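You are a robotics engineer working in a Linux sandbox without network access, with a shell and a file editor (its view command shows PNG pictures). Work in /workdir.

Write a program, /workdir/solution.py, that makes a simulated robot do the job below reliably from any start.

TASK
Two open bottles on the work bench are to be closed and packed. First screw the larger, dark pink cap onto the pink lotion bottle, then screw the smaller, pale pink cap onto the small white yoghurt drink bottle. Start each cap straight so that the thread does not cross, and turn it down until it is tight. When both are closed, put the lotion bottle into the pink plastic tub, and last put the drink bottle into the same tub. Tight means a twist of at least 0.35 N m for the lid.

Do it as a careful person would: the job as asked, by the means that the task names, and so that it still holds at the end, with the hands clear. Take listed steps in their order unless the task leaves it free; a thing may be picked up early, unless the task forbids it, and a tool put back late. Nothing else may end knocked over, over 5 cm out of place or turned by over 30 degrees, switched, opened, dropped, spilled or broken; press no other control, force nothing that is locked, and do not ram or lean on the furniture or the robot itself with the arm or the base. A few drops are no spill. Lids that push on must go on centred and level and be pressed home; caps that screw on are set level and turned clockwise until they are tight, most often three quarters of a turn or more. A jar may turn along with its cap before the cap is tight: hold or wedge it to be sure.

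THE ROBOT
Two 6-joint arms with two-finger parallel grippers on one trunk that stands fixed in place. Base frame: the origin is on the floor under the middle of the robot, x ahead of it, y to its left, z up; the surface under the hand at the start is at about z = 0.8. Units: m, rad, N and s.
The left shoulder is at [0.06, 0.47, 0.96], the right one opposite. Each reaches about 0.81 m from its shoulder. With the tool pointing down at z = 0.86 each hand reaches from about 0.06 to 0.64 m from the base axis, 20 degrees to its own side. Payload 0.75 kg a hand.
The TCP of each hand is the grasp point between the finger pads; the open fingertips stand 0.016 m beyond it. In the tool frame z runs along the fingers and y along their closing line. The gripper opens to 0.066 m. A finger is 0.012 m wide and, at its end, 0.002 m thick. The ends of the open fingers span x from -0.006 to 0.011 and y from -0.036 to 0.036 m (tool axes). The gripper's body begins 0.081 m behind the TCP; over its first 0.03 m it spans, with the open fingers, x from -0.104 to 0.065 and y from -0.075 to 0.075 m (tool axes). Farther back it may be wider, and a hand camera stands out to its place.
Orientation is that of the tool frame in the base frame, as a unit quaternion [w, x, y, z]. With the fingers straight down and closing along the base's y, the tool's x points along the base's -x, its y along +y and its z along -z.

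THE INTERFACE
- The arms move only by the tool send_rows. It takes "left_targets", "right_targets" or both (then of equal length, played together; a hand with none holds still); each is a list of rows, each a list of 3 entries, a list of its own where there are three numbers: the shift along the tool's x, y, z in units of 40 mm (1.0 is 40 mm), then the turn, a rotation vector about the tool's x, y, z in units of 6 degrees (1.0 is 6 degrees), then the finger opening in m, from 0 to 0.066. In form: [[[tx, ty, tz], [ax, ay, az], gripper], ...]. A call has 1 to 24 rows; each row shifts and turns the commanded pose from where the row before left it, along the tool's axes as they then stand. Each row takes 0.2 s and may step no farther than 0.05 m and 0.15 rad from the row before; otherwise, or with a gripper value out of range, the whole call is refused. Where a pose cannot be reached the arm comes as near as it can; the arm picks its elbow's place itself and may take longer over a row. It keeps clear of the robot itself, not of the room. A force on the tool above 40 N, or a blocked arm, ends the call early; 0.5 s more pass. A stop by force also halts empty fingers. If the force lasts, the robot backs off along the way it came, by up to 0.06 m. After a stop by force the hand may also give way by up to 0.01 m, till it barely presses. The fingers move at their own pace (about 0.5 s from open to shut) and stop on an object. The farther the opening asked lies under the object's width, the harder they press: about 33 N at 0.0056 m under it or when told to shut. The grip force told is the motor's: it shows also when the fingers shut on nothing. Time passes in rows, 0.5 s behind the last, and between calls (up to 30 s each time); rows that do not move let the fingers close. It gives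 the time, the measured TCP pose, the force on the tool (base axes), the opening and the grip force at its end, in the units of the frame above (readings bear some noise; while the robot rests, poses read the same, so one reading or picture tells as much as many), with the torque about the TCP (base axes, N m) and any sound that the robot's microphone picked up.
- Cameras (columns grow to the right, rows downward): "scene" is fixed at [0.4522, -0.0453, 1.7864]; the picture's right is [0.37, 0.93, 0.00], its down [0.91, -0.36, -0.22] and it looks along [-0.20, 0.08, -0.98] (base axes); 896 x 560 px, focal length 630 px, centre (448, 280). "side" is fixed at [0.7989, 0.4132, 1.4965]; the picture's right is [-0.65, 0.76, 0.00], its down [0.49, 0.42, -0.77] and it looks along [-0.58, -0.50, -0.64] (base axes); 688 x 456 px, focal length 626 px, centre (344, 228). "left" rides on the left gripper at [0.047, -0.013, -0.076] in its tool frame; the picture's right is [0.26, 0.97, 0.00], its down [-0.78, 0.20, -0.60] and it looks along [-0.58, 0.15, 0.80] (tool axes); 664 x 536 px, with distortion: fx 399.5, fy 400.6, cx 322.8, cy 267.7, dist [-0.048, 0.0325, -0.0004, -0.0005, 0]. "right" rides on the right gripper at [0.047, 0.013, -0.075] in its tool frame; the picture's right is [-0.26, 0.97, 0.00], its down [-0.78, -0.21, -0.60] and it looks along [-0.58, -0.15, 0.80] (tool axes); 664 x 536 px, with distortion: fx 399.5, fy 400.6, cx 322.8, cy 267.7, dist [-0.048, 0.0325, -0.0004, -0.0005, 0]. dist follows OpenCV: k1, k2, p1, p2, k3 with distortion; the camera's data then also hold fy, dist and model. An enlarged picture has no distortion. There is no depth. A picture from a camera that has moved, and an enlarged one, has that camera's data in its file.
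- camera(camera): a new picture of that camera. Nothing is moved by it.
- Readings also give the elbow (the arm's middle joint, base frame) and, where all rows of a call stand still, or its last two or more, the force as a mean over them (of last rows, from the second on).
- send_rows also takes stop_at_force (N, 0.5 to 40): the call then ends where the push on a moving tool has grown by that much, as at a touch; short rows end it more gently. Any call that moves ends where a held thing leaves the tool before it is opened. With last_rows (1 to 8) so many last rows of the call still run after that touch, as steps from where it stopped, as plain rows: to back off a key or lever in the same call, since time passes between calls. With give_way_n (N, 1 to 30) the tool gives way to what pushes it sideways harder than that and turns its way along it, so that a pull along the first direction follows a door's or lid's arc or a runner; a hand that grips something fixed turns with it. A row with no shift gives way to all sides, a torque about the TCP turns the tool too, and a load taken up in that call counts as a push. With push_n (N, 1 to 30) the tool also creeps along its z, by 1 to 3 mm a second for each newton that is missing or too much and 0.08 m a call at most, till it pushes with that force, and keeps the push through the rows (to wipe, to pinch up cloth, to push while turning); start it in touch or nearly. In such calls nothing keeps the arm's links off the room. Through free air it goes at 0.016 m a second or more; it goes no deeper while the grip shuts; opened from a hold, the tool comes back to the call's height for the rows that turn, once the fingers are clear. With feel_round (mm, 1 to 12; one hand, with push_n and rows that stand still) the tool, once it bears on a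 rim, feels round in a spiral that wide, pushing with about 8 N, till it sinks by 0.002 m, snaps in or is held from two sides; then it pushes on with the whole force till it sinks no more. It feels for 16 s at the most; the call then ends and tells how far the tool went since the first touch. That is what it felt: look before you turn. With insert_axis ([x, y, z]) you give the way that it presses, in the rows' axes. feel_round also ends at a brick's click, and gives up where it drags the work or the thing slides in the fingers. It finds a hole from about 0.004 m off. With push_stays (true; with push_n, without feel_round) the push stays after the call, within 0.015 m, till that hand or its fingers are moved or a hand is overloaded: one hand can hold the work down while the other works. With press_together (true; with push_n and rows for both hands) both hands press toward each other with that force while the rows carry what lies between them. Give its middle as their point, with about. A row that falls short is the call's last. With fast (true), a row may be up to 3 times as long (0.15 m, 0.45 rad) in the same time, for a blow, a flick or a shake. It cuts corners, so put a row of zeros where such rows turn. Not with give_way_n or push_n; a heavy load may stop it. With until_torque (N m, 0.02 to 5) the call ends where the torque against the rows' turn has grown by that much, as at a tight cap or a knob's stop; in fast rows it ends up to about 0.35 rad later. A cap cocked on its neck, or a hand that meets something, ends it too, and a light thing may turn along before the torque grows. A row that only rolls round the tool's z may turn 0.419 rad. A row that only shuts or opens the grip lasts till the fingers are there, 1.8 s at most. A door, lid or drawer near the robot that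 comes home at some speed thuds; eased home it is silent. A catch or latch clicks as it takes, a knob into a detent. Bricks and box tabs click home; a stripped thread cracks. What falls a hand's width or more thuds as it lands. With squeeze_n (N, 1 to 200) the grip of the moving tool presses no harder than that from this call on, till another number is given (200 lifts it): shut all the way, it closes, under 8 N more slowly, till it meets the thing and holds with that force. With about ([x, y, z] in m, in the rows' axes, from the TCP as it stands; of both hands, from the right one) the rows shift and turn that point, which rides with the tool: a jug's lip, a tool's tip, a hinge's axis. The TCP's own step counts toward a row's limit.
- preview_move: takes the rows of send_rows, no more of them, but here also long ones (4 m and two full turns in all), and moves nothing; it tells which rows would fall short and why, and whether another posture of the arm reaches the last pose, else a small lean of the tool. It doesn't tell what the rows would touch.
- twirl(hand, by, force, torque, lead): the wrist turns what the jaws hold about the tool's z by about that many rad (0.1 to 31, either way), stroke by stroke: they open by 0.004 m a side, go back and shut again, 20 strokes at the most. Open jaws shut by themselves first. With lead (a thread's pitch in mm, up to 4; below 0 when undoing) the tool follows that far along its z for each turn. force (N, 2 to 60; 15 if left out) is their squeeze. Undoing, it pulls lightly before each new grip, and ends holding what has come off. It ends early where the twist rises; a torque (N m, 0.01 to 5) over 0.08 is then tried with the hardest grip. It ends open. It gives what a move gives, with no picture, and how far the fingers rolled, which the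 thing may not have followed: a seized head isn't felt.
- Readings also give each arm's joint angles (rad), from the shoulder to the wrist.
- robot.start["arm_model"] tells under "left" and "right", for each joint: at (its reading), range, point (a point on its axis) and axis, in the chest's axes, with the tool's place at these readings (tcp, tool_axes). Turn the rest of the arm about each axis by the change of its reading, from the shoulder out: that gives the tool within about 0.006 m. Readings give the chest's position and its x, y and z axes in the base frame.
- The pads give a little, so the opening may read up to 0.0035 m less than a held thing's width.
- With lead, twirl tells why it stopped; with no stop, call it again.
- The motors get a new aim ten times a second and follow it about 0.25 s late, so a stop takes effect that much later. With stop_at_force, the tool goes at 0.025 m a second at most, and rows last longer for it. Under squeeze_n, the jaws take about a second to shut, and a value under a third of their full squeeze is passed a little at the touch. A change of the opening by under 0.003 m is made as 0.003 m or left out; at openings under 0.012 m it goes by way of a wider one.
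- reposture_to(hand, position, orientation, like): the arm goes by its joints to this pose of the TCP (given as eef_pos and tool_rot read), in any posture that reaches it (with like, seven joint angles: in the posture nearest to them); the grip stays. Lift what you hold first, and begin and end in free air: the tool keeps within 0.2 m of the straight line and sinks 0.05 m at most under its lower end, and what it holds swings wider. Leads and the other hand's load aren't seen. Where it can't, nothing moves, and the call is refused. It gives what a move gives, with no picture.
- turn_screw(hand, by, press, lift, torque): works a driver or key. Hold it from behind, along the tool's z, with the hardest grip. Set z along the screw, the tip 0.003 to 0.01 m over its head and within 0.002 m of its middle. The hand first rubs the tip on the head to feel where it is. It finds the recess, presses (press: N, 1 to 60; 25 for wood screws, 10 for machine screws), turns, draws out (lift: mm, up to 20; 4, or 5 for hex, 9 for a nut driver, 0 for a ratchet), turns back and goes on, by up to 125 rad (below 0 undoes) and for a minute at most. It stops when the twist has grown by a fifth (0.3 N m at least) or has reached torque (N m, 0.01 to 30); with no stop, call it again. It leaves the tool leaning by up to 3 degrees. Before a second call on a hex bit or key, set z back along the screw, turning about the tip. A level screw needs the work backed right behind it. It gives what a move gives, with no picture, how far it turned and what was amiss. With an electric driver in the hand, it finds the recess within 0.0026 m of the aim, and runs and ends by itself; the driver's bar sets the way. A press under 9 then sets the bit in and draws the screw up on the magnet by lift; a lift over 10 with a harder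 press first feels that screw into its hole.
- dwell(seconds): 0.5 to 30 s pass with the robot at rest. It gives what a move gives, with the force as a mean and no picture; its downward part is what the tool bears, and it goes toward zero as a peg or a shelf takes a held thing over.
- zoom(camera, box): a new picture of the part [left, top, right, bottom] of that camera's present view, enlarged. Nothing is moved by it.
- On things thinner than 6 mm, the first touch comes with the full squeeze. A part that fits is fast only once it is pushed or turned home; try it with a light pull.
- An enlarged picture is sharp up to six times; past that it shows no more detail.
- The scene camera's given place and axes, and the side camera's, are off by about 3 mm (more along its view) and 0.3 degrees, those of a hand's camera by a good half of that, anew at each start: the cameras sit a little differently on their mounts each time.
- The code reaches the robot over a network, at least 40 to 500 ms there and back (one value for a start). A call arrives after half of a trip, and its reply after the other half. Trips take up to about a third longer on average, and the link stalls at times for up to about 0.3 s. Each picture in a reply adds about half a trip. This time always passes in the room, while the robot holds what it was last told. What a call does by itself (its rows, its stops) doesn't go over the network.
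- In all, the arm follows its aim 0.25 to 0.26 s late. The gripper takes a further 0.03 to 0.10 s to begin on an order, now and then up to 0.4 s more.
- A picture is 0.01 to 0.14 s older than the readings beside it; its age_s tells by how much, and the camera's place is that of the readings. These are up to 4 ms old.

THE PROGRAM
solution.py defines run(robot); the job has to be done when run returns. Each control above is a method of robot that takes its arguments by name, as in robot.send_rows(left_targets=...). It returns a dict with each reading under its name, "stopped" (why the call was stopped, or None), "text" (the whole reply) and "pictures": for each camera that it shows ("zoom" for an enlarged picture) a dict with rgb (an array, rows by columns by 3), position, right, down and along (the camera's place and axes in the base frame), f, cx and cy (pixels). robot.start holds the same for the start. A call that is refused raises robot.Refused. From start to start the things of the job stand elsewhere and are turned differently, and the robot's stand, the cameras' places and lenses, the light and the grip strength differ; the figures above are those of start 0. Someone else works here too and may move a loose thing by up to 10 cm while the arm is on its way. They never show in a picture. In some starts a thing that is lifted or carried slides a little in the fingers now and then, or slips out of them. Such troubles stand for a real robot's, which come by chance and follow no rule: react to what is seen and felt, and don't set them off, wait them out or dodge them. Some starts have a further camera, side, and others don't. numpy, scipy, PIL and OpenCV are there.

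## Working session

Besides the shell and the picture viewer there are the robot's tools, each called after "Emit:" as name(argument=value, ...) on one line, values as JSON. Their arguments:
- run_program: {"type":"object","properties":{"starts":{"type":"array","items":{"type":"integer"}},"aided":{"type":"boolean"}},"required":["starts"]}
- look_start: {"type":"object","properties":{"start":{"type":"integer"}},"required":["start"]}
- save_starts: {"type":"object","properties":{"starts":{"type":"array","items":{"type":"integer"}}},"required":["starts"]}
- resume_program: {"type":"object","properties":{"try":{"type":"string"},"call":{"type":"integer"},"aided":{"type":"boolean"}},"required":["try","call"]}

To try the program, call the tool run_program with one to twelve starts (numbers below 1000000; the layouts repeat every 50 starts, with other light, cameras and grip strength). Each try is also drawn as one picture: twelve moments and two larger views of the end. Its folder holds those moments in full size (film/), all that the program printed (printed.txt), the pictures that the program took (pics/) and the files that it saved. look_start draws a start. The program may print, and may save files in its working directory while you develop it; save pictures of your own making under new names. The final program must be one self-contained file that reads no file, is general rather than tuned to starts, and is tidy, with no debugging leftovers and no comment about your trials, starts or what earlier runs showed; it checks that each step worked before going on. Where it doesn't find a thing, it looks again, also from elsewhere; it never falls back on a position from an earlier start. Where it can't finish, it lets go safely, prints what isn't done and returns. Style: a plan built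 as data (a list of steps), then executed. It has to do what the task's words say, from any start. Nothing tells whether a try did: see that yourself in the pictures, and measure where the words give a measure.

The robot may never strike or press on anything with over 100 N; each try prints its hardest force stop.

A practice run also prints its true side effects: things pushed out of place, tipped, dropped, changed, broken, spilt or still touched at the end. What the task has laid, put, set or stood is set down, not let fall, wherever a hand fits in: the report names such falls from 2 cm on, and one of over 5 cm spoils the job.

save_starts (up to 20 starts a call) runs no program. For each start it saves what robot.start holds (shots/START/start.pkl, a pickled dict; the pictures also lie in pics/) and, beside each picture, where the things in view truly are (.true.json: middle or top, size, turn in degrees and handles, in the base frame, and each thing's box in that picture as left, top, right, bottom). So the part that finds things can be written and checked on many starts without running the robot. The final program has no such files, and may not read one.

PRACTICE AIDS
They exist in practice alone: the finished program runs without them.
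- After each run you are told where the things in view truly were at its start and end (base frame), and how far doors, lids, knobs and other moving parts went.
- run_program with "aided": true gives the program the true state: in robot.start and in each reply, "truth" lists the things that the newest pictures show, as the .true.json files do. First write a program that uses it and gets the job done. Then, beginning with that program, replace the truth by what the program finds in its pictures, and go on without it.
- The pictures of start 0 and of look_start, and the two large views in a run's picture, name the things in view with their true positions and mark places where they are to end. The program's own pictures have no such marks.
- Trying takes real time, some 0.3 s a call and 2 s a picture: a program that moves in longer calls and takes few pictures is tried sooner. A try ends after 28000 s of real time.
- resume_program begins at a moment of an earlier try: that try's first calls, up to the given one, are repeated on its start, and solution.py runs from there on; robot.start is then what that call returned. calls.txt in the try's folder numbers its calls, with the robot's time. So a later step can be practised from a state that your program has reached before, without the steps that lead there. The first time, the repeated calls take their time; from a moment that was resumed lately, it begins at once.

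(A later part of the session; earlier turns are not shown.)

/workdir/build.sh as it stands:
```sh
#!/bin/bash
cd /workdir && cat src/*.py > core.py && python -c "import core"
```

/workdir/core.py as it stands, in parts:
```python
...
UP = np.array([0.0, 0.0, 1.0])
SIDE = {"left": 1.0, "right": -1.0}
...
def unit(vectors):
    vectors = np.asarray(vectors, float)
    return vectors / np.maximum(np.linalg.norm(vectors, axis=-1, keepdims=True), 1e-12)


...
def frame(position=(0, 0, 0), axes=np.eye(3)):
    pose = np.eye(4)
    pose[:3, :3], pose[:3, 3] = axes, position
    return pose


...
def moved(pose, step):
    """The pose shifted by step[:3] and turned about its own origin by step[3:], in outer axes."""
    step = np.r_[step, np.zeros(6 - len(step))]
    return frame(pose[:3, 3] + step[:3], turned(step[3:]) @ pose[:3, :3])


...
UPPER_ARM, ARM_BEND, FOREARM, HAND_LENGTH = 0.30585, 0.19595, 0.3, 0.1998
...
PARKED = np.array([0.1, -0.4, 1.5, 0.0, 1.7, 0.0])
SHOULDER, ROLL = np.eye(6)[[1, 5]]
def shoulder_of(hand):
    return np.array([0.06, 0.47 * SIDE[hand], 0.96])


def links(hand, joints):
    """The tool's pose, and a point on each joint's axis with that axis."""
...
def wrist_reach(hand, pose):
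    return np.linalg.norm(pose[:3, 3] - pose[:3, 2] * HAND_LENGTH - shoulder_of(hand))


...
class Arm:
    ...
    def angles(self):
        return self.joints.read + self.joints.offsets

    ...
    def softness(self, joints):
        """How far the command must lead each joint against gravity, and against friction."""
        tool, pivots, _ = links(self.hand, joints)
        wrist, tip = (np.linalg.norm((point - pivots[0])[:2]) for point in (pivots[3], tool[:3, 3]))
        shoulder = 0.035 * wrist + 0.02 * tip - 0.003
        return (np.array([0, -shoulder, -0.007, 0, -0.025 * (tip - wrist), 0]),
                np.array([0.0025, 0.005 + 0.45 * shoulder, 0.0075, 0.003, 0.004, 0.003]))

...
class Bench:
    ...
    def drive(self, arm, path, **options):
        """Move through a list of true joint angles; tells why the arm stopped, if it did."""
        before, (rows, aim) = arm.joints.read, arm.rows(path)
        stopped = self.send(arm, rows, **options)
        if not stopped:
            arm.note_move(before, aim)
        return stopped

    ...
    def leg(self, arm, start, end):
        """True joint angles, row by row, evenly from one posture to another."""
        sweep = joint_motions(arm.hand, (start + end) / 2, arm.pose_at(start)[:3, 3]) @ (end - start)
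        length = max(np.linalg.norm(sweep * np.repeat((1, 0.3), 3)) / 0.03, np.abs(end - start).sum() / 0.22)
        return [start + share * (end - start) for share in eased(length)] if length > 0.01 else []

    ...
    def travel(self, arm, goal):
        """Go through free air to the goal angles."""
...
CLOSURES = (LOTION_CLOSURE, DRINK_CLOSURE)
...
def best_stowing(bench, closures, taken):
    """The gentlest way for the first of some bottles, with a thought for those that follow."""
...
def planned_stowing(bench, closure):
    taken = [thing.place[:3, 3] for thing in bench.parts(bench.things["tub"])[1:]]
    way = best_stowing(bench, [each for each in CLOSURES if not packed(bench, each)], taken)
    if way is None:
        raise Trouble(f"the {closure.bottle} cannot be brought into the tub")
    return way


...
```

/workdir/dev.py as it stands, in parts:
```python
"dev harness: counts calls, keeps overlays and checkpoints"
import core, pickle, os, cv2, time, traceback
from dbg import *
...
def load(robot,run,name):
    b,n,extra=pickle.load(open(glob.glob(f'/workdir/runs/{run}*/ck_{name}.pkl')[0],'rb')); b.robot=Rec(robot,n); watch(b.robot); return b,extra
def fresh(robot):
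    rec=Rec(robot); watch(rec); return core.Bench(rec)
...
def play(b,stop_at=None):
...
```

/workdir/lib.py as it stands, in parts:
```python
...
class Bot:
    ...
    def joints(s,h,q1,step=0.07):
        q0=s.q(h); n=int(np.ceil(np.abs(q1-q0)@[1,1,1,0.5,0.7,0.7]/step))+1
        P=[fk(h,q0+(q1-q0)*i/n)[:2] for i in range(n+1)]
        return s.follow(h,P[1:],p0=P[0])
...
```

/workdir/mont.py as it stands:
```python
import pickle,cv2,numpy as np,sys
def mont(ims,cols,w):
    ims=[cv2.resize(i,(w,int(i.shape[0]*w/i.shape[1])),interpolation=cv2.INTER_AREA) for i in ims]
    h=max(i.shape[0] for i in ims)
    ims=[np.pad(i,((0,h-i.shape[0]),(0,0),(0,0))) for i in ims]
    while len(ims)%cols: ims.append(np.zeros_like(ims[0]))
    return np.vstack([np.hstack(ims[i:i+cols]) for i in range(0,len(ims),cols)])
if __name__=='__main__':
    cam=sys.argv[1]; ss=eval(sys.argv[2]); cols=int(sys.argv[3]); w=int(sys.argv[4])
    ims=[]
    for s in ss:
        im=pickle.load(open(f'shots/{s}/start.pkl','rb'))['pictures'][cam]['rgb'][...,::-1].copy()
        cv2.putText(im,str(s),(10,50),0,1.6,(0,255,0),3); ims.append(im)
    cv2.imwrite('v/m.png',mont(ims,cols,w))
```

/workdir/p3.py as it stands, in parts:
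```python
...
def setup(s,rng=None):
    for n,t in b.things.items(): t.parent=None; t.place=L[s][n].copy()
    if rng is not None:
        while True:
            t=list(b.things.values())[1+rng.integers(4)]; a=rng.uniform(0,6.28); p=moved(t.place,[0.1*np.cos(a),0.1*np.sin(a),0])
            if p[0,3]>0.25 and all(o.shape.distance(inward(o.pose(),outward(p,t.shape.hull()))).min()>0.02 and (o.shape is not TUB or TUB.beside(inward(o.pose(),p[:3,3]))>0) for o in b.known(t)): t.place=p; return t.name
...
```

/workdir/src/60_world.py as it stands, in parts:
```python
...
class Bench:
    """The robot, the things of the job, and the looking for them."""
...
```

```bash
cd /workdir && sed -i 's/^import core, pickle, os, cv2, time, traceback/import core, pickle, os, sys, cv2, time, traceback/' dev.py && ls runs/031*/ && grep CHECKPOINT runs/031*/log.txt && tail -22 runs/031*/log.txt | cut -c1-260 && tail -12 runs/031*/calls.txt | cut -c1-250; cat solution.py; cat ov.py; ls runs/031*/film
```

```text
calls.txt
ck_find_the_things.pkl
ck_hold_the_drink_bottle.pkl
ck_hold_the_lotion_bottle.pkl
ck_let_go_of_the_drink_bottle.pkl
ck_let_go_of_the_lotion_bottle.pkl
ck_put_the_lotion_bottle_into_the_tub.pkl
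ck_screw_the_large_cap_tight.pkl
ck_screw_the_small_cap_tight.pkl
ck_set_the_large_cap_level_on_the_lotion_bottle.pkl
ck_set_the_small_cap_level_on_the_drink_bottle.pkl
ck_take_the_large_cap.pkl
ck_take_the_small_cap.pkl
film
film.png
log.txt
ov
pics
printed.txt
solution.py
CHECKPOINT find_the_things call 0
CHECKPOINT take_the_large_cap call 3
CHECKPOINT hold_the_lotion_bottle call 19
CHECKPOINT set_the_large_cap_level_on_the_lotion_bottle call 36
CHECKPOINT screw_the_large_cap_tight call 65
CHECKPOINT let_go_of_the_lotion_bottle call 111
CHECKPOINT take_the_small_cap call 120
CHECKPOINT hold_the_drink_bottle call 135
CHECKPOINT set_the_small_cap_level_on_the_drink_bottle call 151
CHECKPOINT screw_the_small_cap_tight call 168
CHECKPOINT let_go_of_the_drink_bottle call 212
CHECKPOINT put_the_lotion_bottle_into_the_tub call 222
  155_right sma:0.87/0.97/0.75 dri:0.76/0.99/0.46  est [-0.8  3.  38.1] t3.0 bt0.7 true [-1.  3. 38.] ct2 bt1 bz800
  156_left sma:0.80/1.00/0.66 dri:0.85/0.94/0.53 tub:0.70/0.98/0.31  est [-1.   3.2 39.2] t1.4 bt1.0 true [-1.  4. 38.] ct2 bt1 bz800
  159_right sma:0.85/0.98/0.75 dri:0.86/0.99/0.40  est [-1.2 -0.2 18.1] t0.9 bt1.0 true [-1.  0. 18.] ct1 bt1 bz800
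  160_left sma:0.76/1.00/0.54 dri:0.88/0.94/0.53 tub:0.78/0.97/0.31  est [-0.8 -0.2 18.9] t0.7 bt1.1 true [-1.  0. 18.] ct1 bt1 bz800
  167_right sma:0.90/0.97/0.74 dri:0.79/0.97/0.33  est [-1.1  0.  -4.9] t1.5 bt0.7 true [-1.  0. -4.] ct0 bt0 bz800
  168_left sma:0.65/1.00/0.50 tub:0.77/0.94/0.29 dri:0.83/0.96/0.40  est [-0.4  0.  -4.1] t1.6 bt0.8 true [-1.  0. -4.] ct0 bt0 bz800
=== STEP screw the small cap tight t 217.7
CHECKPOINT screw_the_small_cap_tight call 168
  172_right sma:0.98/0.98/1.00 dri:0.85/0.95/0.34  est [-0.  -0.1 -4.2] t1.0 bt1.0 true [ 0.  1. -4.] ct1 bt1 bz800
  173_left sma:0.67/0.94/0.73 dri:0.82/0.95/0.39 tub:0.72/0.93/0.29  est [-0.  -0.1 -3.6] t0.7 bt1.1 true [ 0.  1. -4.] ct1 bt1 bz800
  178_right sma:0.90/0.97/1.00 dri:0.76/0.97/0.34  est [-0.  -0.1 -3.7] t1.1 bt1.1 true [-1.  1. -4.] ct1 bt1 bz800
  WIND 15/-1 7/-9 10/-3 4/1 8/1 12/-1 9/-4 11/-10 7/-11 8/-7 9/-16 11/-11 8/-12 9/-11 3/-11 5/-11 8/-9 12/-13 51/-25 53/-28 59/-30
  211_right sma:0.91/1.00/1.00 dri:0.78/0.98/0.28 tub:0.73/0.98/0.15  est [-0.1 -0.2 -6.7] t0.2 bt1.2 true [-1.  1. -7.] ct2 bt2 bz800
  212_left sma:0.68/0.88/0.72 dri:0.85/0.82/0.39 tub:0.81/0.76/0.26  est [-0.1 -0.2 -6.3] t0.3 bt1.8 true [-1.  1. -7.] ct2 bt2 bz800
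=== STEP let go of the drink bottle t 256.0
CHECKPOINT let_go_of_the_drink_bottle call 212
=== STEP put the lotion bottle into the tub t 276.5
CHECKPOINT put_the_lotion_bottle_into_the_tub call 222
  224_right lar:0.90/0.86/1.00 lot:0.74/0.97/0.73 tub:0.77/1.00/0.15 sma:1.00/0.99/0.17 
  227_right lar:0.94/0.91/1.00 lot:0.97/0.96/0.12 
  [230] STOP stopped in row 1 (right hand): the force on the tool passed its limit at 40 N (the readings are from after the stop); the commanded pose is now the measured one
  [230] TEXT stops so far: 1, the hardest at 40 N | stopped in row 1 (right hand): the force on the tool passed its limit at 40 N (the readings are from after the stop); the commanded pose is now the measured one
219 269.9 s send_rows
220 271.5 s send_rows
221 272.9 s send_rows
222 276.5 s reposture_to
223 282.7 s send_rows
224 282.7 s camera
225 283.8 s send_rows
226 285.9 s send_rows
227 285.9 s camera
228 287.6 s send_rows
229 288.4 s send_rows
230 289.4 s send_rows
import sys; sys.path.insert(0,'/workdir')
from dev import *
def run(robot):
    sys.stdout=open('log.txt','w',buffering=1); play(fresh(robot))
import sys,glob,cv2
from mont import mont
run=sorted(glob.glob(f'runs/{sys.argv[1]}*'))[0]
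fs=sorted(glob.glob(run+'/ov/*.jpg'))
if sys.argv[2]!='all': want=eval(sys.argv[2]); fs=[f for f in fs if int(f.split('/')[-1][:3]) in want]
cv2.imwrite('v/m.png',mont([cv2.imread(f) for f in fs],int(sys.argv[3]),int(sys.argv[4])))
00_0s.png
01_21s.png
02_40s.png
03_65s.png
04_83s.png
05_102s.png
06_122s.png
07_145s.png
08_172s.png
09_216s.png
10_254s.png
11_289s.png
```

View /workdir/runs/031_start0/film/11_289s.png

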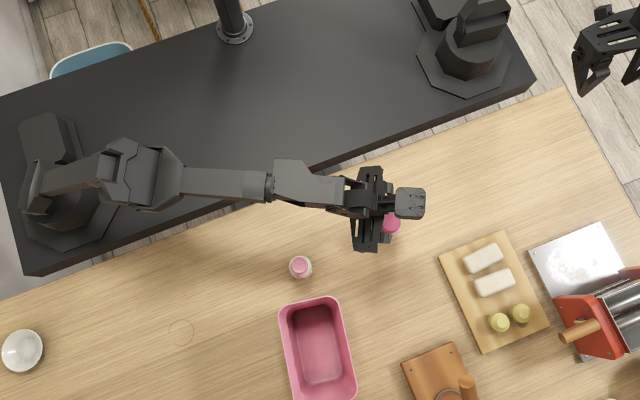

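```bash
cd /workdir && cat > solution.py <<'E'
import sys; sys.path.insert(0,'/workdir')
from dev import *
def run(robot):
    sys.stdout=open('log.txt','w',buffering=1); b,_=load(robot,'031','put_the_lotion_bottle_into_the_tub')
    tk=core.Bench.take
    def take(b,r,a):
        print('   ',b.robot.n,a.hand,'F',r[a.hand+'_force'],'M',r[a.hand+'_moment'],'q',r[a.hand+'_joint angles'],'tcp',r[a.hand+'_eef_pos'])
        return tk(b,r,a)
    core.Bench.take=take
    print(core.planned_stowing(b,core.LOTION_CLOSURE))
    play(b)
E
./build.sh
```

```text
(no output)
```

Emit:
resume_program(try="031_start0", call=222, aided=true)

```text
start 0: the program ran to its end; ended at 291 s after 8 calls; force stops 1, the hardest at 40 N; side effects: none; picture: runs/032_start0/film.png
truly, at the start (base frame, m): lotion bottle middle [0.367, 0.138, 0.858], turned 14.0 degrees; yoghurt drink middle [0.375, -0.056, 0.851], turned 66.0 degrees; pink strainer tub top [0.534, -0.083, 0.804], turned 171.0 degrees; lid middle [0.3, 0.18, 0.81], turned -90.0 degrees; lid middle [0.3, -0.2, 0.805], turned -90.0 degrees; pink strainer tub middle [0.534, -0.083, 0.876], turned 171.0 degrees; stiff noodle dough bar middle [0.5, 0.31, 0.821], turned -86.0 degrees
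truly, at the end (base frame, m): lotion bottle middle [0.366, 0.139, 0.858], turned 13.0 degrees; yoghurt drink middle [0.376, -0.058, 0.851], turned 63.0 degrees; pink strainer tub top [0.534, -0.083, 0.804], turned 171.0 degrees; lid middle [0.366, 0.139, 0.91], turned -87.0 degrees; lid middle [0.376, -0.058, 0.902], turned 162.0 degrees; stiff noodle dough bar middle [0.5, 0.31, 0.821], turned -86.0 degrees; pink strainer tub middle [0.534, -0.083, 0.876], turned 171.0 degrees; stiff noodle dough bar middle [0.555, 0.31, 0.821], turned -91.0 degrees; pastry board middle [0.57, 0.305, 0.806], turned -90.0 degrees; chilled bean paste portion middle [0.63, 0.28, 0.828], turned -90.0 degrees; chilled bean paste portion middle [0.63, 0.33, 0.828], turned -90.0 degrees; cake press lever middle [0.726, 0.12, 0.977], turned to -0.0 degrees (shut 0.0, open 44.0); pastry tool drawer middle [0.396, 0.378, 0.667], slid to 0.0 (shut 0.0, open 0.328); mung bean cake press middle [0.755, 0.12, 0.85], turned -90.0 degrees; cup sealer power switch middle [0.627, -0.205, 0.817], turned to -10.0 degrees (shut -10.0, open 10.0)
truly, parts that move: noodle press crank turns from 0 (shut) to 360 (open) degrees: 0 at the start, 0 to 0 on the way, 0 at the end; cake press lever turns from 0 (shut) to 44 (open) degrees: -0 at the start, -0 to -0 on the way, -0 at the end; pastry tool drawer slides from 0 (shut) to 328 (open) mm: 0 at the start, 0 to 0 on the way, 0 at the end; noodle press roller turns from 0 (shut) to 360 (open) degrees: -0 at the start, -0 to -0 on the way, -0 at the end; cup sealer power switch turns from -10 (shut) to 10 (open) degrees: -10 at the start, -10 to -10 on the way, -10 at the end; clip drawer slides from 0 (shut) to 328 (open) mm: 0 at the start, 0 to 0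 on the way, 0 at the end; cup sealer lever turns from 0 (shut) to 44 (open) degrees: -0 at the start, -0 to -0 on the way, -0 at the end; sesame mill drawer slides from 0 (shut) to 74 (open) mm: 0 at the start, 0 to 0 on the way, 0 at the end
```

```bash
cd /workdir && cut -c1-280 runs/032*/log.txt
```

```text
Stowing(cost=np.float64(0.0015248842932479355), arm=<core.Arm object at 0x7f6045925f90>, spot=array([0.03, 0.01, 0.  ]), heading=np.float64(1.3542697581730017), lean=np.float64(0.5585053606381855), gap=np.float64(0.0))
=== STEP put the lotion bottle into the tub t 276.5
CHECKPOINT put_the_lotion_bottle_into_the_tub call 222
    223 right F [-10.4, -20.4, -6.1] M [-0.43, 0.13, 0.01] q [1.089, 0.513, 0.0, 1.021, 0.033, 1.333, 0.047] tcp [0.3103, 0.0233, 1.0109]
  224_right lar:0.88/0.85/1.00 lot:0.71/0.97/0.72 tub:0.76/1.00/0.16 sma:1.00/0.99/0.17 
    225 right F [-10.5, -20.5, -5.8] M [-0.33, 0.08, 0.0] q [1.089, 0.515, 0.0, 1.019, 0.033, 1.333, 0.047] tcp [0.3104, 0.0238, 1.01]
    226 right F [-3.0, -5.2, 1.2] M [-0.35, 0.26, -0.02] q [1.089, 0.757, 0.0, 0.747, 0.031, 1.087, 0.04] tcp [0.3578, 0.1112, 0.987]
  227_right lar:0.94/0.90/1.00 
    228 right F [-16.6, -30.6, -4.2] M [-0.16, 0.16, 0.02] q [1.089, 0.878, 0.0, 0.649, 0.024, 1.065, 0.042] tcp [0.3679, 0.1284, 0.9487]
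    229 right F [18.5, 36.6, 3.9] M [-0.32, 0.28, -0.01] q [1.087, 0.869, 0.0, 0.667, 0.035, 1.052, 0.031] tcp [0.3669, 0.1285, 0.9486]
  [230] STOP stopped in row 1 (right hand): the force on the tool passed its limit at 40 N (the readings are from after the stop); the commanded pose is now the measured one
  [230] TEXT stops so far: 1, the hardest at 40 N | stopped in row 1 (right hand): the force on the tool passed its limit at 40 N (the readings are from after the stop); the commanded pose is now the measured one
    230 right F [5.6, 13.0, 5.1] M [-0.47, 0.16, -0.02] q [1.094, 0.857, 0.0, 0.695, 0.03, 1.054, 0.037] tcp [0.3623, 0.1256, 0.9457]
Traceback (most recent call last):
  File "/workdir/dev.py", line 70, in play
    step.action(b,step.closure)
    ~~~~~~~~~~~^^^^^^^^^^^^^^^^
  File "/workdir/core.py", line 1807, in pack
    lift_bottle(bench, closure, arm, lifting_heading(bench, closure, arm, way.lean), way.lean)
    ~~~~~~~~~~~^^^^^^^^^^^^^^^^^^^^^^^^^^^^^^^^^^^^^^^^^^^^^^^^^^^^^^^^^^^^^^^^^^^^^^^^^^^^^^^
  File "/workdir/core.py", line 1561, in lift_bottle
    bench.come_to(arm, near(0.015, 0.008), [bottle], leeway=2)
    ~~~~~~~~~~~~~^^^^^^^^^^^^^^^^^^^^^^^^^^^^^^^^^^^^^^^^^^^^^
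  File "/workdir/core.py", line 1198, in come_to
    self.reach(arm, goal(), leeway=leeway)
    ~~~~~~~~~~^^^^^^^^^^^^^^^^^^^^^^^^^^^^
  File "/workdir/core.py", line 1146, in reach
    raise Trouble(f"the {arm.hand} arm was stopped on its way")
core.Trouble: the right arm was stopped on its way
```

```bash
cd /workdir && cat > solution.py <<'E'
import sys; sys.path.insert(0,'/workdir')
from dev import *
from core import *
def run(robot):
    sys.stdout=open('log.txt','w',buffering=1); b=fresh(robot)
    for a in b.arms.values(): b.travel(a,PARKED)
    a=b.arms['right']
    def rep(t):
        q=a.joints.read; p=links('right',q)[1]; rad=unit(p[3]-p[0]); g,f=a.softness(q)
        print(f'{t:8s} reach {wrist_reach("right",links("right",q)[0]):.3f} q3 {q[2]:.2f} Frad {a.force@rad:6.1f} |F| {np.linalg.norm(a.force):5.1f} lead {((a.aim-q-g)*1000)[1:3].round(0)}')
    def post(th,slope=1.35): return np.array([0.8,slope-th/2-ARM_BEND,th+ARM_BEND,0,1.0,0])
    b.travel(a,post(1.2))
    for th in (1.0,0.8,0.7,0.6,0.5,0.4,0.3,0.2,0.1):
        b.drive(a,b.leg(a,a.angles(),post(th))); rep('out')
        b.drive(a,b.leg(a,a.angles(),a.angles()+0.08*SHOULDER)); rep(' down')
        b.drive(a,b.leg(a,a.angles(),a.angles()-0.08*SHOULDER)); rep(' up')
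        b.drive(a,b.leg(a,a.angles(),post(th+0.06))); rep(' in')
E
```

```text
(no output)
```

Emit:
run_program(starts=[0,7], aided=true)

```text
start 0: the program ran to its end; ended at 59 s after 39 calls; force stops 5, the hardest at 40 N; side effects: pink tub tipped; pink tub was pushed out of place; picture: runs/033_start0/film.png
truly, at the start (base frame, m): lotion bottle middle [0.367, 0.138, 0.858], turned 14.0 degrees; yoghurt drink middle [0.375, -0.056, 0.851], turned 66.0 degrees; pink strainer tub top [0.534, -0.083, 0.804], turned 171.0 degrees; lid middle [0.3, 0.18, 0.81], turned -90.0 degrees; lid middle [0.3, -0.2, 0.805], turned -90.0 degrees; pink strainer tub middle [0.534, -0.083, 0.876], turned 171.0 degrees; stiff noodle dough bar middle [0.5, 0.31, 0.821], turned -86.0 degrees
truly, at the end (base frame, m): lotion bottle middle [0.367, 0.138, 0.858], turned 14.0 degrees; yoghurt drink middle [0.375, -0.055, 0.851], turned 66.0 degrees; pink strainer tub top [0.568, 0.018, 0.843], turned 126.0 degrees; pink strainer tub middle [0.62, 0.056, 0.874], turned 126.0 degrees; cake press lever middle [0.728, 0.121, 0.977], turned to -0.0 degrees (shut 0.0, open 44.0); mung bean cake press middle [0.756, 0.121, 0.85], turned -90.0 degrees; chilled bean paste portion middle [0.63, 0.28, 0.828], turned -90.0 degrees; sesame mill drawer middle [0.794, -0.05, 0.835], slid to 0.0 (shut 0.0, open 0.074); stiff noodle dough bar middle [0.555, 0.31, 0.821], turned -91.0 degrees; pastry board middle [0.57, 0.305, 0.806], turned -90.0 degrees; stiff noodle dough bar middle [0.5, 0.31, 0.821], turned -86.0 degrees; sesame mill crank middle [0.82, -0.106, 0.978], turned to -0.0 degrees (shut 0.0, open 360.0); sesame mill middle [0.82, -0.05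, 0.865], turned -90.0 degrees; cup sealer power switch middle [0.627, -0.205, 0.817], turned to -10.0 degrees (shut -10.0, open 10.0); chilled bean paste portion middle [0.63, 0.33, 0.828], turned -90.0 degrees; lid middle [0.3, 0.18, 0.81], turned -90.0 degrees
truly, parts that move: cup sealer power switch turns from -10 (shut) to 10 (open) degrees: -10 at the start, -10 to -10 on the way, -10 at the end; cup sealer lever turns from 0 (shut) to 44 (open) degrees: -0 at the start, -0 to -0 on the way, -0 at the end; sesame mill drawer slides from 0 (shut) to 74 (open) mm: 0 at the start, 0 to 0 on the way, 0 at the end; cake press lever turns from 0 (shut) to 44 (open) degrees: -0 at the start, -0 to -0 on the way, -0 at the end; sesame mill crank turns from 0 (shut) to 360 (open) degrees: -0 at the start, -0 to -0 on the way, -0 at the end

start 7: the program ran to its end; ended at 66 s after 39 calls; force stops 1, the hardest at 40 N; side effects: pink tub was pushed out of place; pink tub is still touched; picture: runs/033_start7/film.png
truly, at the start (base frame, m): lotion bottle middle [0.397, 0.085, 0.858], turned -112.0 degrees; yoghurt drink middle [0.38, -0.191, 0.851], turned -153.0 degrees; pink strainer tub top [0.53, -0.11, 0.804], turned 180.0 degrees; lid middle [0.3, 0.18, 0.81], turned -90.0 degrees; lid middle [0.3, -0.2, 0.805], turned -90.0 degrees; pink strainer tub middle [0.53, -0.11, 0.876], turned 180.0 degrees; stiff noodle dough bar middle [0.5, 0.31, 0.821], turned -86.0 degrees; cup sealer lever middle [0.725, -0.25, 1.033], turned to -0.0 degrees (shut 0.0, open 44.0)
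truly, at the end (base frame, m): lotion bottle middle [0.397, 0.085, 0.858], turned -112.0 degrees; yoghurt drink middle [0.38, -0.191, 0.851], turned -153.0 degrees; pink strainer tub top [0.681, -0.008, 0.804], turned 169.0 degrees; pink strainer tub middle [0.681, -0.008, 0.876], turned 169.0 degrees; cake press lever middle [0.726, 0.12, 0.977], turned to -0.0 degrees (shut 0.0, open 44.0); mung bean cake press middle [0.755, 0.12, 0.85], turned -90.0 degrees; chilled bean paste portion middle [0.63, 0.28, 0.828], turned -90.0 degrees; cup sealer power switch middle [0.627, -0.205, 0.817], turned to -10.0 degrees (shut -10.0, open 10.0); sesame mill drawer middle [0.81, -0.053, 0.835], slid to -0.0 (shut 0.0, open 0.074); stiff noodle dough bar middle [0.555, 0.31, 0.821], turned -91.0 degrees; pastry board middle [0.57, 0.305, 0.806], turned -90.0 degrees; stiff noodle dough bar middle [0.5, 0.31, 0.821], turned -86.0 degrees; sesame mill crank middle [0.834, -0.11, 0.978], turned to 0.0 degrees (shut 0.0, open 360.0); sesame mill middle [0.836, -0.054, 0.865], turned -92.0 degrees; chilled bean paste portion middle [0.63, 0.33, 0.828], turned -90.0 degrees; lid middle [0.3, 0.18, 0.81], turned -90.0 degrees
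truly, parts that move: cup sealer lever turns from 0 (shut) to 44 (open) degrees: -0 at the start, -0 to -0 on the way, -0 at the end; noodle press crank turns from 0 (shut) to 360 (open) degrees: 0 at the start, 0 to 0 on the way, 0 at the end; cup sealer power switch turns from -10 (shut) to 10 (open) degrees: -10 at the start, -10 to -10 on the way, -10 at the end; sesame mill drawer slides from 0 (shut) to 74 (open) mm: 0 at the start, 0 to 0.1 on the way, -0 at the end; cake press lever turns from 0 (shut) to 44 (open) degrees: -0 at the start, -0 to -0 on the way, -0 at the end; sesame mill crank turns from 0 (shut) to 360 (open) degrees: -0 at the start, -0 to -0 on the way, 0 at the end
```

```bash
cd /workdir && sed -i 's/def post(th,slope=1.35): return np.array(\[0.8,slope-th\/2-ARM_BEND,th+ARM_BEND,0,1.0,0\])/def post(th,slope=1.15): return np.array([1.3,slope-th\/2-ARM_BEND,th+ARM_BEND,0,0.7,0])/' solution.py && grep post solution.py | head -1 && python3 -c "
from core import *
for th in (1.2,.5,.1): print(links('right',np.array([1.3,1.23-th/2-ARM_BEND,th+ARM_BEND,0,0.7,0]))[0][:3,3])"
```

```text
    def post(th,slope=1.15): return np.array([1.3,slope-th/2-ARM_BEND,th+ARM_BEND,0,0.7,0])
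[0.21645681 0.09357346 0.96665877]
[0.25169732 0.22051339 1.04323836]
[0.26156026 0.25604072 1.08302422]
```

```bash
cd /workdir && sed -i 's/slope=1.15): return np.array(\[1.3,slope-th\/2-ARM_BEND,th+ARM_BEND,0,0.7,0\])/slope=1.2): return np.array([1.4,slope-th\/2-ARM_BEND,th+ARM_BEND,0,0.35,0])/' solution.py && python3 -c "
from core import *
for th in (1.2,.5,.1): print(links('right',np.array([1.4,1.28-th/2-ARM_BEND,th+ARM_BEND,0,0.35,0]))[0][:3,3])"
```

```text
[0.16810372 0.15677279 0.98415555]
[0.18786288 0.27133413 1.06889367]
[0.1922709  0.29689131 1.11199387]
```

Emit:
run_program(starts=[0,7])

```text
start 0: the program ran to its end; ended at 66 s after 40 calls; force stops 6, the hardest at 40 N; side effects: none; picture: runs/034_start0/film.png
truly, at the start (base frame, m): lotion bottle middle [0.367, 0.138, 0.858], turned 14.0 degrees; yoghurt drink middle [0.375, -0.056, 0.851], turned 66.0 degrees; pink strainer tub top [0.534, -0.083, 0.804], turned 171.0 degrees; lid middle [0.3, 0.18, 0.81], turned -90.0 degrees; lid middle [0.3, -0.2, 0.805], turned -90.0 degrees; pink strainer tub middle [0.534, -0.083, 0.876], turned 171.0 degrees; stiff noodle dough bar middle [0.5, 0.31, 0.821], turned -86.0 degrees
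truly, at the end (base frame, m): lotion bottle middle [0.367, 0.138, 0.858], turned 14.0 degrees; yoghurt drink middle [0.375, -0.056, 0.851], turned 66.0 degrees; pink strainer tub top [0.534, -0.083, 0.804], turned 171.0 degrees; lid middle [0.3, 0.18, 0.81], turned -90.0 degrees; stiff noodle dough bar middle [0.5, 0.31, 0.821], turned -86.0 degrees
truly, parts that move: pastry tool drawer slides from 0 (shut) to 328 (open) mm: 0 at the start, 0 to 0 on the way, 0 at the end

start 7: the program ran to its end; ended at 69 s after 40 calls; force stops 2, the hardest at 40 N; side effects: none; picture: runs/034_start7/film.png
truly, at the start (base frame, m): lotion bottle middle [0.397, 0.085, 0.858], turned -112.0 degrees; yoghurt drink middle [0.38, -0.191, 0.851], turned -153.0 degrees; pink strainer tub top [0.53, -0.11, 0.804], turned 180.0 degrees; lid middle [0.3, 0.18, 0.81], turned -90.0 degrees; lid middle [0.3, -0.2, 0.805], turned -90.0 degrees; pink strainer tub middle [0.53, -0.11, 0.876], turned 180.0 degrees; stiff noodle dough bar middle [0.5, 0.31, 0.821], turned -86.0 degrees; cup sealer lever middle [0.725, -0.25, 1.033], turned to -0.0 degrees (shut 0.0, open 44.0)
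truly, at the end (base frame, m): lotion bottle middle [0.397, 0.085, 0.858], turned -112.0 degrees; yoghurt drink middle [0.38, -0.191, 0.851], turned -153.0 degrees; pink strainer tub top [0.53, -0.11, 0.804], turned 180.0 degrees; lid middle [0.3, 0.18, 0.81], turned -90.0 degrees; stiff noodle dough bar middle [0.5, 0.31, 0.821], turned -86.0 degrees
truly, parts that move: cup sealer lever turns from 0 (shut) to 44 (open) degrees: -0 at the start, -0 to -0 on the way, -0 at the end; noodle press crank turns from 0 (shut) to 360 (open) degrees: 0 at the start, 0 to 0 on the way, 0 at the end; cake press lever turns from 0 (shut) to 44 (open) degrees: -0 at the start, -0 to -0 on the way, -0 at the end
```

```bash
cd /workdir && paste <(grep -v TEXT runs/034_start0/log.txt | cut -c1-75) <(grep -v TEXT runs/034_start7/log.txt | cut -c1-75)
```

```text
out      reach 0.532 q3 1.19 Frad  -23.5 |F|  24.0 lead [17. -7.]	out      reach 0.534 q3 1.18 Frad  -22.5 |F|  23.1 lead [18.  6.]
 down    reach 0.532 q3 1.19 Frad  -24.3 |F|  24.7 lead [18. -7.]	 down    reach 0.534 q3 1.18 Frad    0.0 |F|   5.4 lead [18. 10.]
 up      reach 0.533 q3 1.19 Frad    2.2 |F|   8.3 lead [-18.   1.]	 up      reach 0.534 q3 1.18 Frad   14.1 |F|  15.9 lead [-18.   8.]
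 in      reach 0.524 q3 1.25 Frad   24.5 |F|  25.9 lead [-17.   8.]	 in      reach 0.525 q3 1.24 Frad   21.9 |F|  23.4 lead [-17.   8.]
out      reach 0.556 q3 1.02 Frad  -26.6 |F|  27.1 lead [18. -7.]	out      reach 0.557 q3 1.01 Frad  -24.6 |F|  24.9 lead [18. -7.]
 down    reach 0.557 q3 1.00 Frad  -27.6 |F|  27.9 lead [18.  4.]	 down    reach 0.558 q3 1.00 Frad  -18.1 |F|  18.5 lead [18. -7.]
 up      reach 0.557 q3 1.00 Frad   12.3 |F|  14.8 lead [-18.   5.]	 up      reach 0.558 q3 1.00 Frad   19.7 |F|  21.0 lead [-18.  -4.]
 in      reach 0.553 q3 1.04 Frad   32.0 |F|  32.9 lead [-18.   8.]	 in      reach 0.549 q3 1.07 Frad   28.6 |F|  29.6 lead [-18.  -3.]
out      reach 0.568 q3 0.91 Frad  -29.2 |F|  29.6 lead [18. -7.]	out      reach 0.568 q3 0.91 Frad  -28.0 |F|  28.3 lead [18. -7.]
 down    reach 0.569 q3 0.90 Frad  -32.8 |F|  32.9 lead [19.  1.]	 down    reach 0.569 q3 0.90 Frad  -27.1 |F|  27.5 lead [19.  2.]
 up      reach 0.570 q3 0.89 Frad   -5.5 |F|  10.5 lead [-18.  14.]	 up      reach 0.571 q3 0.88 Frad   21.1 |F|  22.5 lead [-18.  22.]
 in      reach 0.564 q3 0.95 Frad   34.5 |F|  35.4 lead [-18.   7.]	 in      reach 0.564 q3 0.94 Frad   32.1 |F|  32.9 lead [-18.   7.]
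out      reach 0.578 q3 0.81 Frad  -34.8 |F|  35.0 lead [19. -7.]	out      reach 0.578 q3 0.81 Frad  -28.1 |F|  28.5 lead [19. -7.]
 down    reach 0.579 q3 0.79 Frad  -23.1 |F|  23.5 lead [19. 12.]	 down    reach 0.579 q3 0.79 Frad  -11.3 |F|  11.8 lead [19.  6.]
 up      reach 0.579 q3 0.79 Frad    6.6 |F|   9.6 lead [-19.  11.]	 up      reach 0.579 q3 0.79 Frad   15.6 |F|  17.5 lead [-19.  13.]
 in      reach 0.573 q3 0.85 Frad   37.1 |F|  37.7 lead [-19.   7.]	 in      reach 0.573 q3 0.85 Frad   34.0 |F|  34.8 lead [-19.   7.]
out      reach 0.588 q3 0.68 Frad  -35.9 |F|  36.2 lead [19.  7.]	out      reach 0.588 q3 0.69 Frad  -31.9 |F|  32.1 lead [19.  3.]
 down    reach 0.588 q3 0.68 Frad    5.1 |F|   6.8 lead [19. 10.]	 down    reach 0.588 q3 0.68 Frad    7.9 |F|   9.5 lead [19.  5.]
 up      reach 0.588 q3 0.68 Frad   -0.6 |F|   8.2 lead [-19.  10.]	 up      reach 0.588 q3 0.69 Frad   -3.6 |F|   8.8 lead [-19.   3.]
  [24] STOP stopped in row 1 (right hand): the force on the tool passed its	 in      reach 0.583 q3 0.75 Frad   36.7 |F|  37.4 lead [-19.   7.]
 in      reach 0.584 q3 0.73 Frad  -33.8 |F|  34.0 lead [31.  7.]	out      reach 0.595 q3 0.58 Frad  -36.1 |F|  36.4 lead [19.  5.]
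out      reach 0.595 q3 0.57 Frad  -39.1 |F|  39.3 lead [19. 19.]	 down    reach 0.595 q3 0.58 Frad    2.8 |F|   6.0 lead [19. 10.]
  [26] STOP stopped in row 1 (right hand): the force on the tool passed its	  [27] STOP stopped in row 5 (right hand): the force on the tool passed its
 down    reach 0.596 q3 0.57 Frad    2.4 |F|   2.4 lead [31.  7.]	 up      reach 0.595 q3 0.58 Frad   22.0 |F|  22.0 lead [31.  7.]
  [27] STOP stopped in row 4 (right hand): the force on the tool passed its	 in      reach 0.591 q3 0.64 Frad   37.7 |F|  38.3 lead [-19.   7.]
 up      reach 0.595 q3 0.57 Frad  -23.6 |F|  24.0 lead [31.  7.]	out      reach 0.599 q3 0.49 Frad  -33.5 |F|  33.8 lead [19. -8.]
 in      reach 0.591 q3 0.64 Frad    5.8 |F|   7.4 lead [19.  7.]	 down    reach 0.597 q3 0.53 Frad    8.3 |F|   9.8 lead [ 19. -50.]
out      reach 0.599 q3 0.50 Frad  -28.3 |F|  28.5 lead [19. -8.]	  [31] STOP stopped in row 4 (right hand): the force on the tool passed its
 down    reach 0.599 q3 0.51 Frad   -9.9 |F|  10.7 lead [ 20. -19.]	 up      reach 0.597 q3 0.54 Frad  -31.2 |F|  31.4 lead [32.  7.]
  [31] STOP stopped in row 3 (right hand): the force on the tool passed its	 in      reach 0.596 q3 0.55 Frad   28.8 |F|  29.7 lead [-19.   7.]
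 up      reach 0.598 q3 0.52 Frad   -5.8 |F|   6.4 lead [32.  7.]	out      reach 0.603 q3 0.39 Frad    6.9 |F|   8.7 lead [19. -8.]
  [32] STOP stopped in row 5 (right hand): the force on the tool passed its	 down    reach 0.601 q3 0.44 Frad  -13.7 |F|  14.4 lead [ 20. -58.]
 in      reach 0.596 q3 0.55 Frad  -37.7 |F|  37.9 lead [31.  7.]	 up      reach 0.603 q3 0.38 Frad   12.8 |F|  15.0 lead [-19.   5.]
out      reach 0.604 q3 0.36 Frad  -29.5 |F|  29.9 lead [19. 33.]	 in      reach 0.600 q3 0.48 Frad   12.2 |F|  14.5 lead [-19. -16.]
 down    reach 0.603 q3 0.39 Frad  -29.1 |F|  29.3 lead [20.  8.]	out      reach 0.603 q3 0.40 Frad  -21.9 |F|  22.2 lead [19. -8.]
 up      reach 0.604 q3 0.37 Frad   -5.3 |F|   9.7 lead [-19.  29.]	 down    reach 0.605 q3 0.31 Frad    2.4 |F|   5.4 lead [-13.  78.]
  [36] STOP stopped in row 1 (right hand): the force on the tool passed its	 up      reach 0.604 q3 0.35 Frad   28.8 |F|  29.5 lead [-20.   8.]
 in      reach 0.601 q3 0.45 Frad   11.1 |F|  11.2 lead [32.  7.]	 in      reach 0.605 q3 0.31 Frad   -1.2 |F|   7.8 lead [-19.  52.]
out      reach 0.605 q3 0.29 Frad   -9.9 |F|  10.3 lead [19. -8.]	
 down    reach 0.605 q3 0.28 Frad  -18.9 |F|  19.3 lead [20.  5.]	
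 up      reach 0.605 q3 0.27 Frad   -1.6 |F|   6.5 lead [-19.  15.]	
 in      reach 0.603 q3 0.37 Frad   16.2 |F|  17.6 lead [-19. -10.]	
```

```bash
cd /workdir && cat p3.py && python3 - <<'E'
import pickle,numpy as np
L=pickle.load(open('layouts.pkl','rb')); print(type(L), L[0] if not isinstance(L,dict) else list(L.items())[0])
E
```

```text
from dbg import *
import time,sys
L=pickle.load(open('layouts.pkl','rb'))
L[6]['small cap']=frame((0.35,-0.15,0.8)); L[19]['large cap']=frame((0.3,0.13,0.8))
st,tr=start(0); b=Bench(Fake(st))
for a in b.arms.values(): a.joints.offsets*=0; a.tool.place=frame(); a.joints.read=PARKED
def setup(s,rng=None):
    for n,t in b.things.items(): t.parent=None; t.place=L[s][n].copy()
    if rng is not None:
        while True:
            t=list(b.things.values())[1+rng.integers(4)]; a=rng.uniform(0,6.28); p=moved(t.place,[0.1*np.cos(a),0.1*np.sin(a),0])
            if p[0,3]>0.25 and all(o.shape.distance(inward(o.pose(),outward(p,t.shape.hull()))).min()>0.02 and (o.shape is not TUB or TUB.beside(inward(o.pose(),p[:3,3]))>0) for o in b.known(t)): t.place=p; return t.name
def sim(s,rng=None):
    txt=f'{s} {setup(s,rng) or ""}: '; t0=time.time()
    for c in CLOSURES:
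        bot,cap=b.things[c.bottle],b.things[c.cap]
        if not workable(b,c):
            sh=helpful_shift(b,[c]+[o for o in CLOSURES if o is not c],lambda:workable(b,c))
            if sh is None: txt+=f'{c.bottle[:3]} FAIL '; 
            else:
                m=b.things[sh.closure.bottle]; txt+=f'[{c.bottle[:3]}: move {m.name[:3]} {np.linalg.norm(m.place[:3,3]-sh.spot)*1e3:.0f} {sh.arm.hand[0]}{np.degrees(sh.lean):.0f}] '; m.place=frame(sh.spot)
        cap.parent,cap.place=bot,frame(UP*c.home)
    txt+=f' {time.time()-t0:.1f}s'
    if rng is None and len(sys.argv)>2:
      t0=time.time()
      taken=[]
      for i,c in enumerate(CLOSURES):
        w=best_stowing(b,CLOSURES[i:],taken)
        if not w: txt+=' nostow'; break
        taken.append(w.spot); txt+=f' | {w.arm.hand[0]} {w.spot[:2]*1e3} l{np.degrees(w.lean):.0f} gap {w.gap*1e3:.0f} pick {lifting_heading(b,c,w.arm,w.lean) is not None} room {room_at(b,w.arm,[top_grip(b,c,frame(outward(b.things["tub"].pose(),w.spot+UP*w.gap)),w.heading,w.lean)],top_of(b,c)[1]+0.007,parts_of(b,c))*1e3:.0f}'
        b.things[c.bottle].place=frame(outward(b.things['tub'].pose(),w.spot))
      txt+=f' {time.time()-t0:.1f}s'
    return txt
if __name__=='__main__':
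  for s in eval(sys.argv[1]): print(sim(s),flush=True)
<class 'dict'> (0, {'lotion bottle': array([[ 0.97029573, -0.2419219 ,  0.        ,  0.367     ],
       [ 0.2419219 ,  0.97029573,  0.        ,  0.138     ],
       [ 0.        ,  0.        ,  1.        ,  0.8       ],
       [ 0.        ,  0.        ,  0.        ,  1.        ]]), 'drink bottle': array([[ 0.40673664, -0.91354546,  0.        ,  0.375     ],
       [ 0.91354546,  0.40673664,  0.        , -0.056     ],
       [ 0.        ,  0.        ,  1.        ,  0.8       ],
       [ 0.        ,  0.        ,  0.        ,  1.        ]]), 'tub': array([[-0.98768834, -0.15643447,  0.        ,  0.534     ],
       [ 0.15643447, -0.98768834,  0.        , -0.083     ],
       [ 0.        ,  0.        ,  1.        ,  0.8       ],
       [ 0.        ,  0.        ,  0.        ,  1.        ]]), 'large cap': array([[ 6.123234e-17,  1.000000e+00,  0.000000e+00,  3.000000e-01],
       [-1.000000e+00,  6.123234e-17,  0.000000e+00,  1.800000e-01],
       [ 0.000000e+00,  0.000000e+00,  1.000000e+00,  8.000000e-01],
       [ 0.000000e+00,  0.000000e+00,  0.000000e+00,  1.000000e+00]]), 'small cap': array([[ 6.123234e-17,  1.000000e+00,  0.000000e+00,  3.000000e-01],
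       [-1.000000e+00,  6.123234e-17,  0.000000e+00, -2.000000e-01],
       [ 0.000000e+00,  0.000000e+00,  1.000000e+00,  8.000000e-01],
       [ 0.000000e+00,  0.000000e+00,  0.000000e+00,  1.000000e+00]])})
```

```bash
cd /workdir && cat > p4.py <<'E'
from p3 import *
import core
def gaps(s,R,pull=0):
    setup(s); core.FULL_REACH=R
    for c in CLOSURES: b.things[c.cap].parent,b.things[c.cap].place=b.things[c.bottle],frame(UP*c.home)
    tub=b.things['tub']
    if pull:
        h=min(SIDE,key=lambda h:np.linalg.norm((shoulder_of(h)-tub.place[:3,3])[:2])); d=unit((shoulder_of(h)-tub.place[:3,3])*(1,1,0)); tub.place=moved(tub.place,d*pull)
    taken=[];out=[]
    for i,c in enumerate(CLOSURES):
        w=best_stowing(b,CLOSURES[i:],taken)
        if not w: out.append('none'); break
        taken.append(w.spot); out.append(f'{w.arm.hand[0]}{np.degrees(w.lean):.0f}/{w.gap*1e3:.0f}')
    return ','.join(out).ljust(14)
for s in range(int(sys.argv[1]),50,2):
    t=L[s]['tub']; d=min(np.linalg.norm((shoulder_of(h)-t[:3,3])[:2]) for h in SIDE)
    print(f'{s:2d} {t[0,3]:.3f} {t[1,3]:6.3f} y{(np.degrees(np.arctan2(t[1,0],t[0,0]))+90)%180-90:4.0f} d{d:.3f}',*[gaps(s,R,p) for R,p in ((0.597,0),(0.575,0),(0.56,0),(0.56,0.04))],flush=True)
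E
(OMP_NUM_THREADS=1 python3 p4.py 0 > a.txt & OMP_NUM_THREADS=1 python3 p4.py 1 > b.txt; wait); sort -k5 a.txt b.txt | awk '{print}' | sort -t d -k2
```

```text
35 0.491 -0.118 y  73 d0.556 r19/0,r0/0     r25/0,r0/0     r30/0,r0/0     r30/0,r0/0    
13 0.506 -0.122 y  88 d0.566 r15/0,r0/0     r21/0,r1/0     r25/0,r5/0     r25/0,r0/0    
 9 0.522 -0.141 y  84 d0.567 r18/0,r0/0     r24/0,r0/0     r28/0,r5/0     r28/0,r0/0    
 1 0.538 -0.164 y  88 d0.568 r1/0,r4/0      r12/0,r2/0     r16/0,r6/0     r11/0,r0/0    
39 0.556 -0.172 y  77 d0.579 r0/0,r12/0     r17/0,r4/0     r23/0,r8/0     r10/0,r0/0    
 7 0.530 -0.110 y   0 d0.592 r22/0,r0/0     r28/0,r5/0     r33/0,r10/0    r33/0,r0/0    
48 0.500 -0.048 y  59 d0.610 l28/0,r2/0     l36/0,r7/0     r12/0,r26/0    r1/0,r14/0    
 0 0.534 -0.083 y  -9 d0.612 r31/0,r7/0     r37/0,r17/0    r42/1,r18/0    r6/0,r21/0    
36 0.546 -0.091 y  15 d0.616 r19/0,r3/0     r25/0,r9/0     r29/0,r14/0    r25/0,r2/0    
43 0.534 -0.077 y  -9 d0.616 r22/0,r8/0     r30/0,r18/0    r34/0,r22/0    r23/0,r7/0    
 3 0.532 -0.072 y -72 d0.617 r19/0,r10/0    r25/0,r17/0    r30/0,r21/0    r30/0,r17/0   
40 0.566 -0.117 y  64 d0.617 r19/0,r4/0     r26/0,r11/0    r31/0,r15/0    r18/0,r3/0    
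16 0.545 -0.087 y -83 d0.618 r26/0,r10/0    r32/0,r18/0    r37/0,r23/0    r37/0,r19/0   
 8 0.551 -0.090 y   1 d0.621 r25/0,r12/0    r33/0,r18/0    r33/0,r22/0    r30/0,r22/0   
33 0.513  0.031 y  88 d0.631 l26/0,l15/0    l34/0,l21/0    l37/2,l25/0    l28/0,l21/0   
24 0.553 -0.072 y -19 d0.634 r26/0,r14/0    r34/0,r22/0    r36/0,r26/1    r25/0,r14/0   
20 0.547 -0.062 y -11 d0.635 r27/0,r16/0    r34/0,r23/0    r37/2,r29/0    r33/0,r15/0   
26 0.548 -0.057 y   3 d0.639 r29/0,r13/0    r32/0,r21/0    r32/0,r47/1    r28/0,r13/0   
25 0.550 -0.056 y -13 d0.641 r28/0,r18/0    r35/0,r28/0    r40/5,r31/0    r28/0,r18/0   
19 0.611 -0.128 y  19 d0.649 r26/0,r11/0    r32/0,r17/0    r22/0,r42/0    r25/0,r10/0   
10 0.568 -0.062 y -11 d0.652 r34/0,r21/0    r37/2,r27/3    r41/12,r36/0   r33/0,r21/0   
14 0.552 -0.041 y   7 d0.653 r35/0,r16/0    r41/5,r25/0    r46/14,r32/0   r24/0,r32/0   
37 0.533 -0.015 y  89 d0.656 l35/0,r21/0    l37/2,r32/0    l36/8,r37/5    r34/0,r22/0   
17 0.572 -0.059 y  86 d0.657 r35/0,r22/0    r42/7,r33/1    r42/12,r38/6   r33/0,r19/0   
44 0.610 -0.107 y  26 d0.659 r28/0,r13/0    r35/1,r19/0    r31/0,r45/0    r31/0,r13/0   
38 0.575 -0.055 y  14 d0.661 r34/0,r16/0    r40/4,r22/0    r47/12,r32/0   r17/0,r30/0   
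34 0.591 -0.072 y  88 d0.664 r34/0,r22/0    r39/10,r33/0   r43/13,r38/9   r33/0,r22/0   
32 0.574 -0.048 y   8 d0.665 r32/0,r20/0    r30/0,r48/2    r43/13,r32/7   r32/0,r19/0   
 4 0.598 -0.072 y  85 d0.669 r37/2,r25/0    r40/11,r34/3   r46/16,r37/11  r35/0,r27/2   
46 0.561 -0.027 y  -8 d0.669 r38/3,r25/0    r45/15,r34/2   r50/19,r37/11  r35/0,r25/1   
28 0.604 -0.079 y -12 d0.670 r36/1,r27/2    r43/13,r34/3   r48/17,r37/11  r42/7,r31/0   
49 0.552 -0.014 y -21 d0.671 l25/0,r35/0    r41/6,r34/1    r47/12,r38/6   r34/0,r24/0   
45 0.568 -0.031 y  10 d0.671 r22/0,r42/0    r32/0,r51/6    r35/0,r57/15   r35/0,r23/0   
12 0.545 -0.007 y -40 d0.671 r31/0,r29/0    r37/0,l28/0    r41/0,l31/6    r31/0,r28/0   
27 0.596 -0.063 y  77 d0.673 r36/1,r23/0    r39/10,r29/12  r48/22,r37/11  r35/0,r23/0   
29 0.591 -0.054 y -22 d0.675 r36/1,r30/0    r43/8,r36/3    r46/16,r41/9   r37/0,r25/0   
11 0.601 -0.064 y  20 d0.676 r36/0,r21/0    r37/1,r48/2    r41/3,r56/14   r19/0,r36/0   
 6 0.583  0.034 y  88 d0.681 l39/4,l32/0    l42/12,l35/10  l50/19,l40/14  l40/5,l31/0   
18 0.574 -0.008 y -24 d0.691 r42/1,r34/2    l33/5,r44/18   l38/9,r51/25   r41/0,r33/1   
41 0.576 -0.007 y  89 d0.693 l38/3,r37/5    l40/11,r40/14  l47/17,r40/20  r41/12,r36/4  
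47 0.598 -0.033 y   7 d0.693 r46/11,r32/0   r47/20,r36/11  r53/29,r44/18  r30/0,r50/4   
42 0.617 -0.049 y  -5 d0.698 r44/14,r33/8   r52/24,r37/18  r58/31,r41/21  r43/13,r33/8  
31 0.610 -0.026 y  -8 d0.707 r48/17,r37/11  r54/27,r40/20  r56/30,r41/27  r47/17,r36/11 
21 0.613 -0.028 y   1 d0.708 r48/19,r34/9   r52/28,r36/23  r58/34,r40/26  r47/17,r34/9  
23 0.666 -0.094 y  -5 d0.713 r48/20,r37/11  r57/30,r38/25  r58/34,r45/29  r54/23,r35/10 
30 0.625  0.029 y   1 d0.717 l53/23,l41/15  l55/30,l41/27  l59/34,l46/30  l52/21,l40/14 
 5 0.618 -0.020 y   6 d0.717 r52/21,r36/11  r56/34,r42/22  r60/36,r43/28  r49/20,r36/11 
15 0.615 -0.004 y -88 d0.725 r44/9,l40/20   l46/21,r47/26  l52/25,r48/32  r51/20,r43/17 
22 0.654 -0.054 y  12 d0.725 r49/27,r36/11  r54/41,r42/22  r60/52,r43/28  r51/26,r34/9  
 2 0.630 -0.002 y  89 d0.738 l46/16,r43/23  l50/24,r47/31  l57/29,r53/35  l54/27,r42/22 
```

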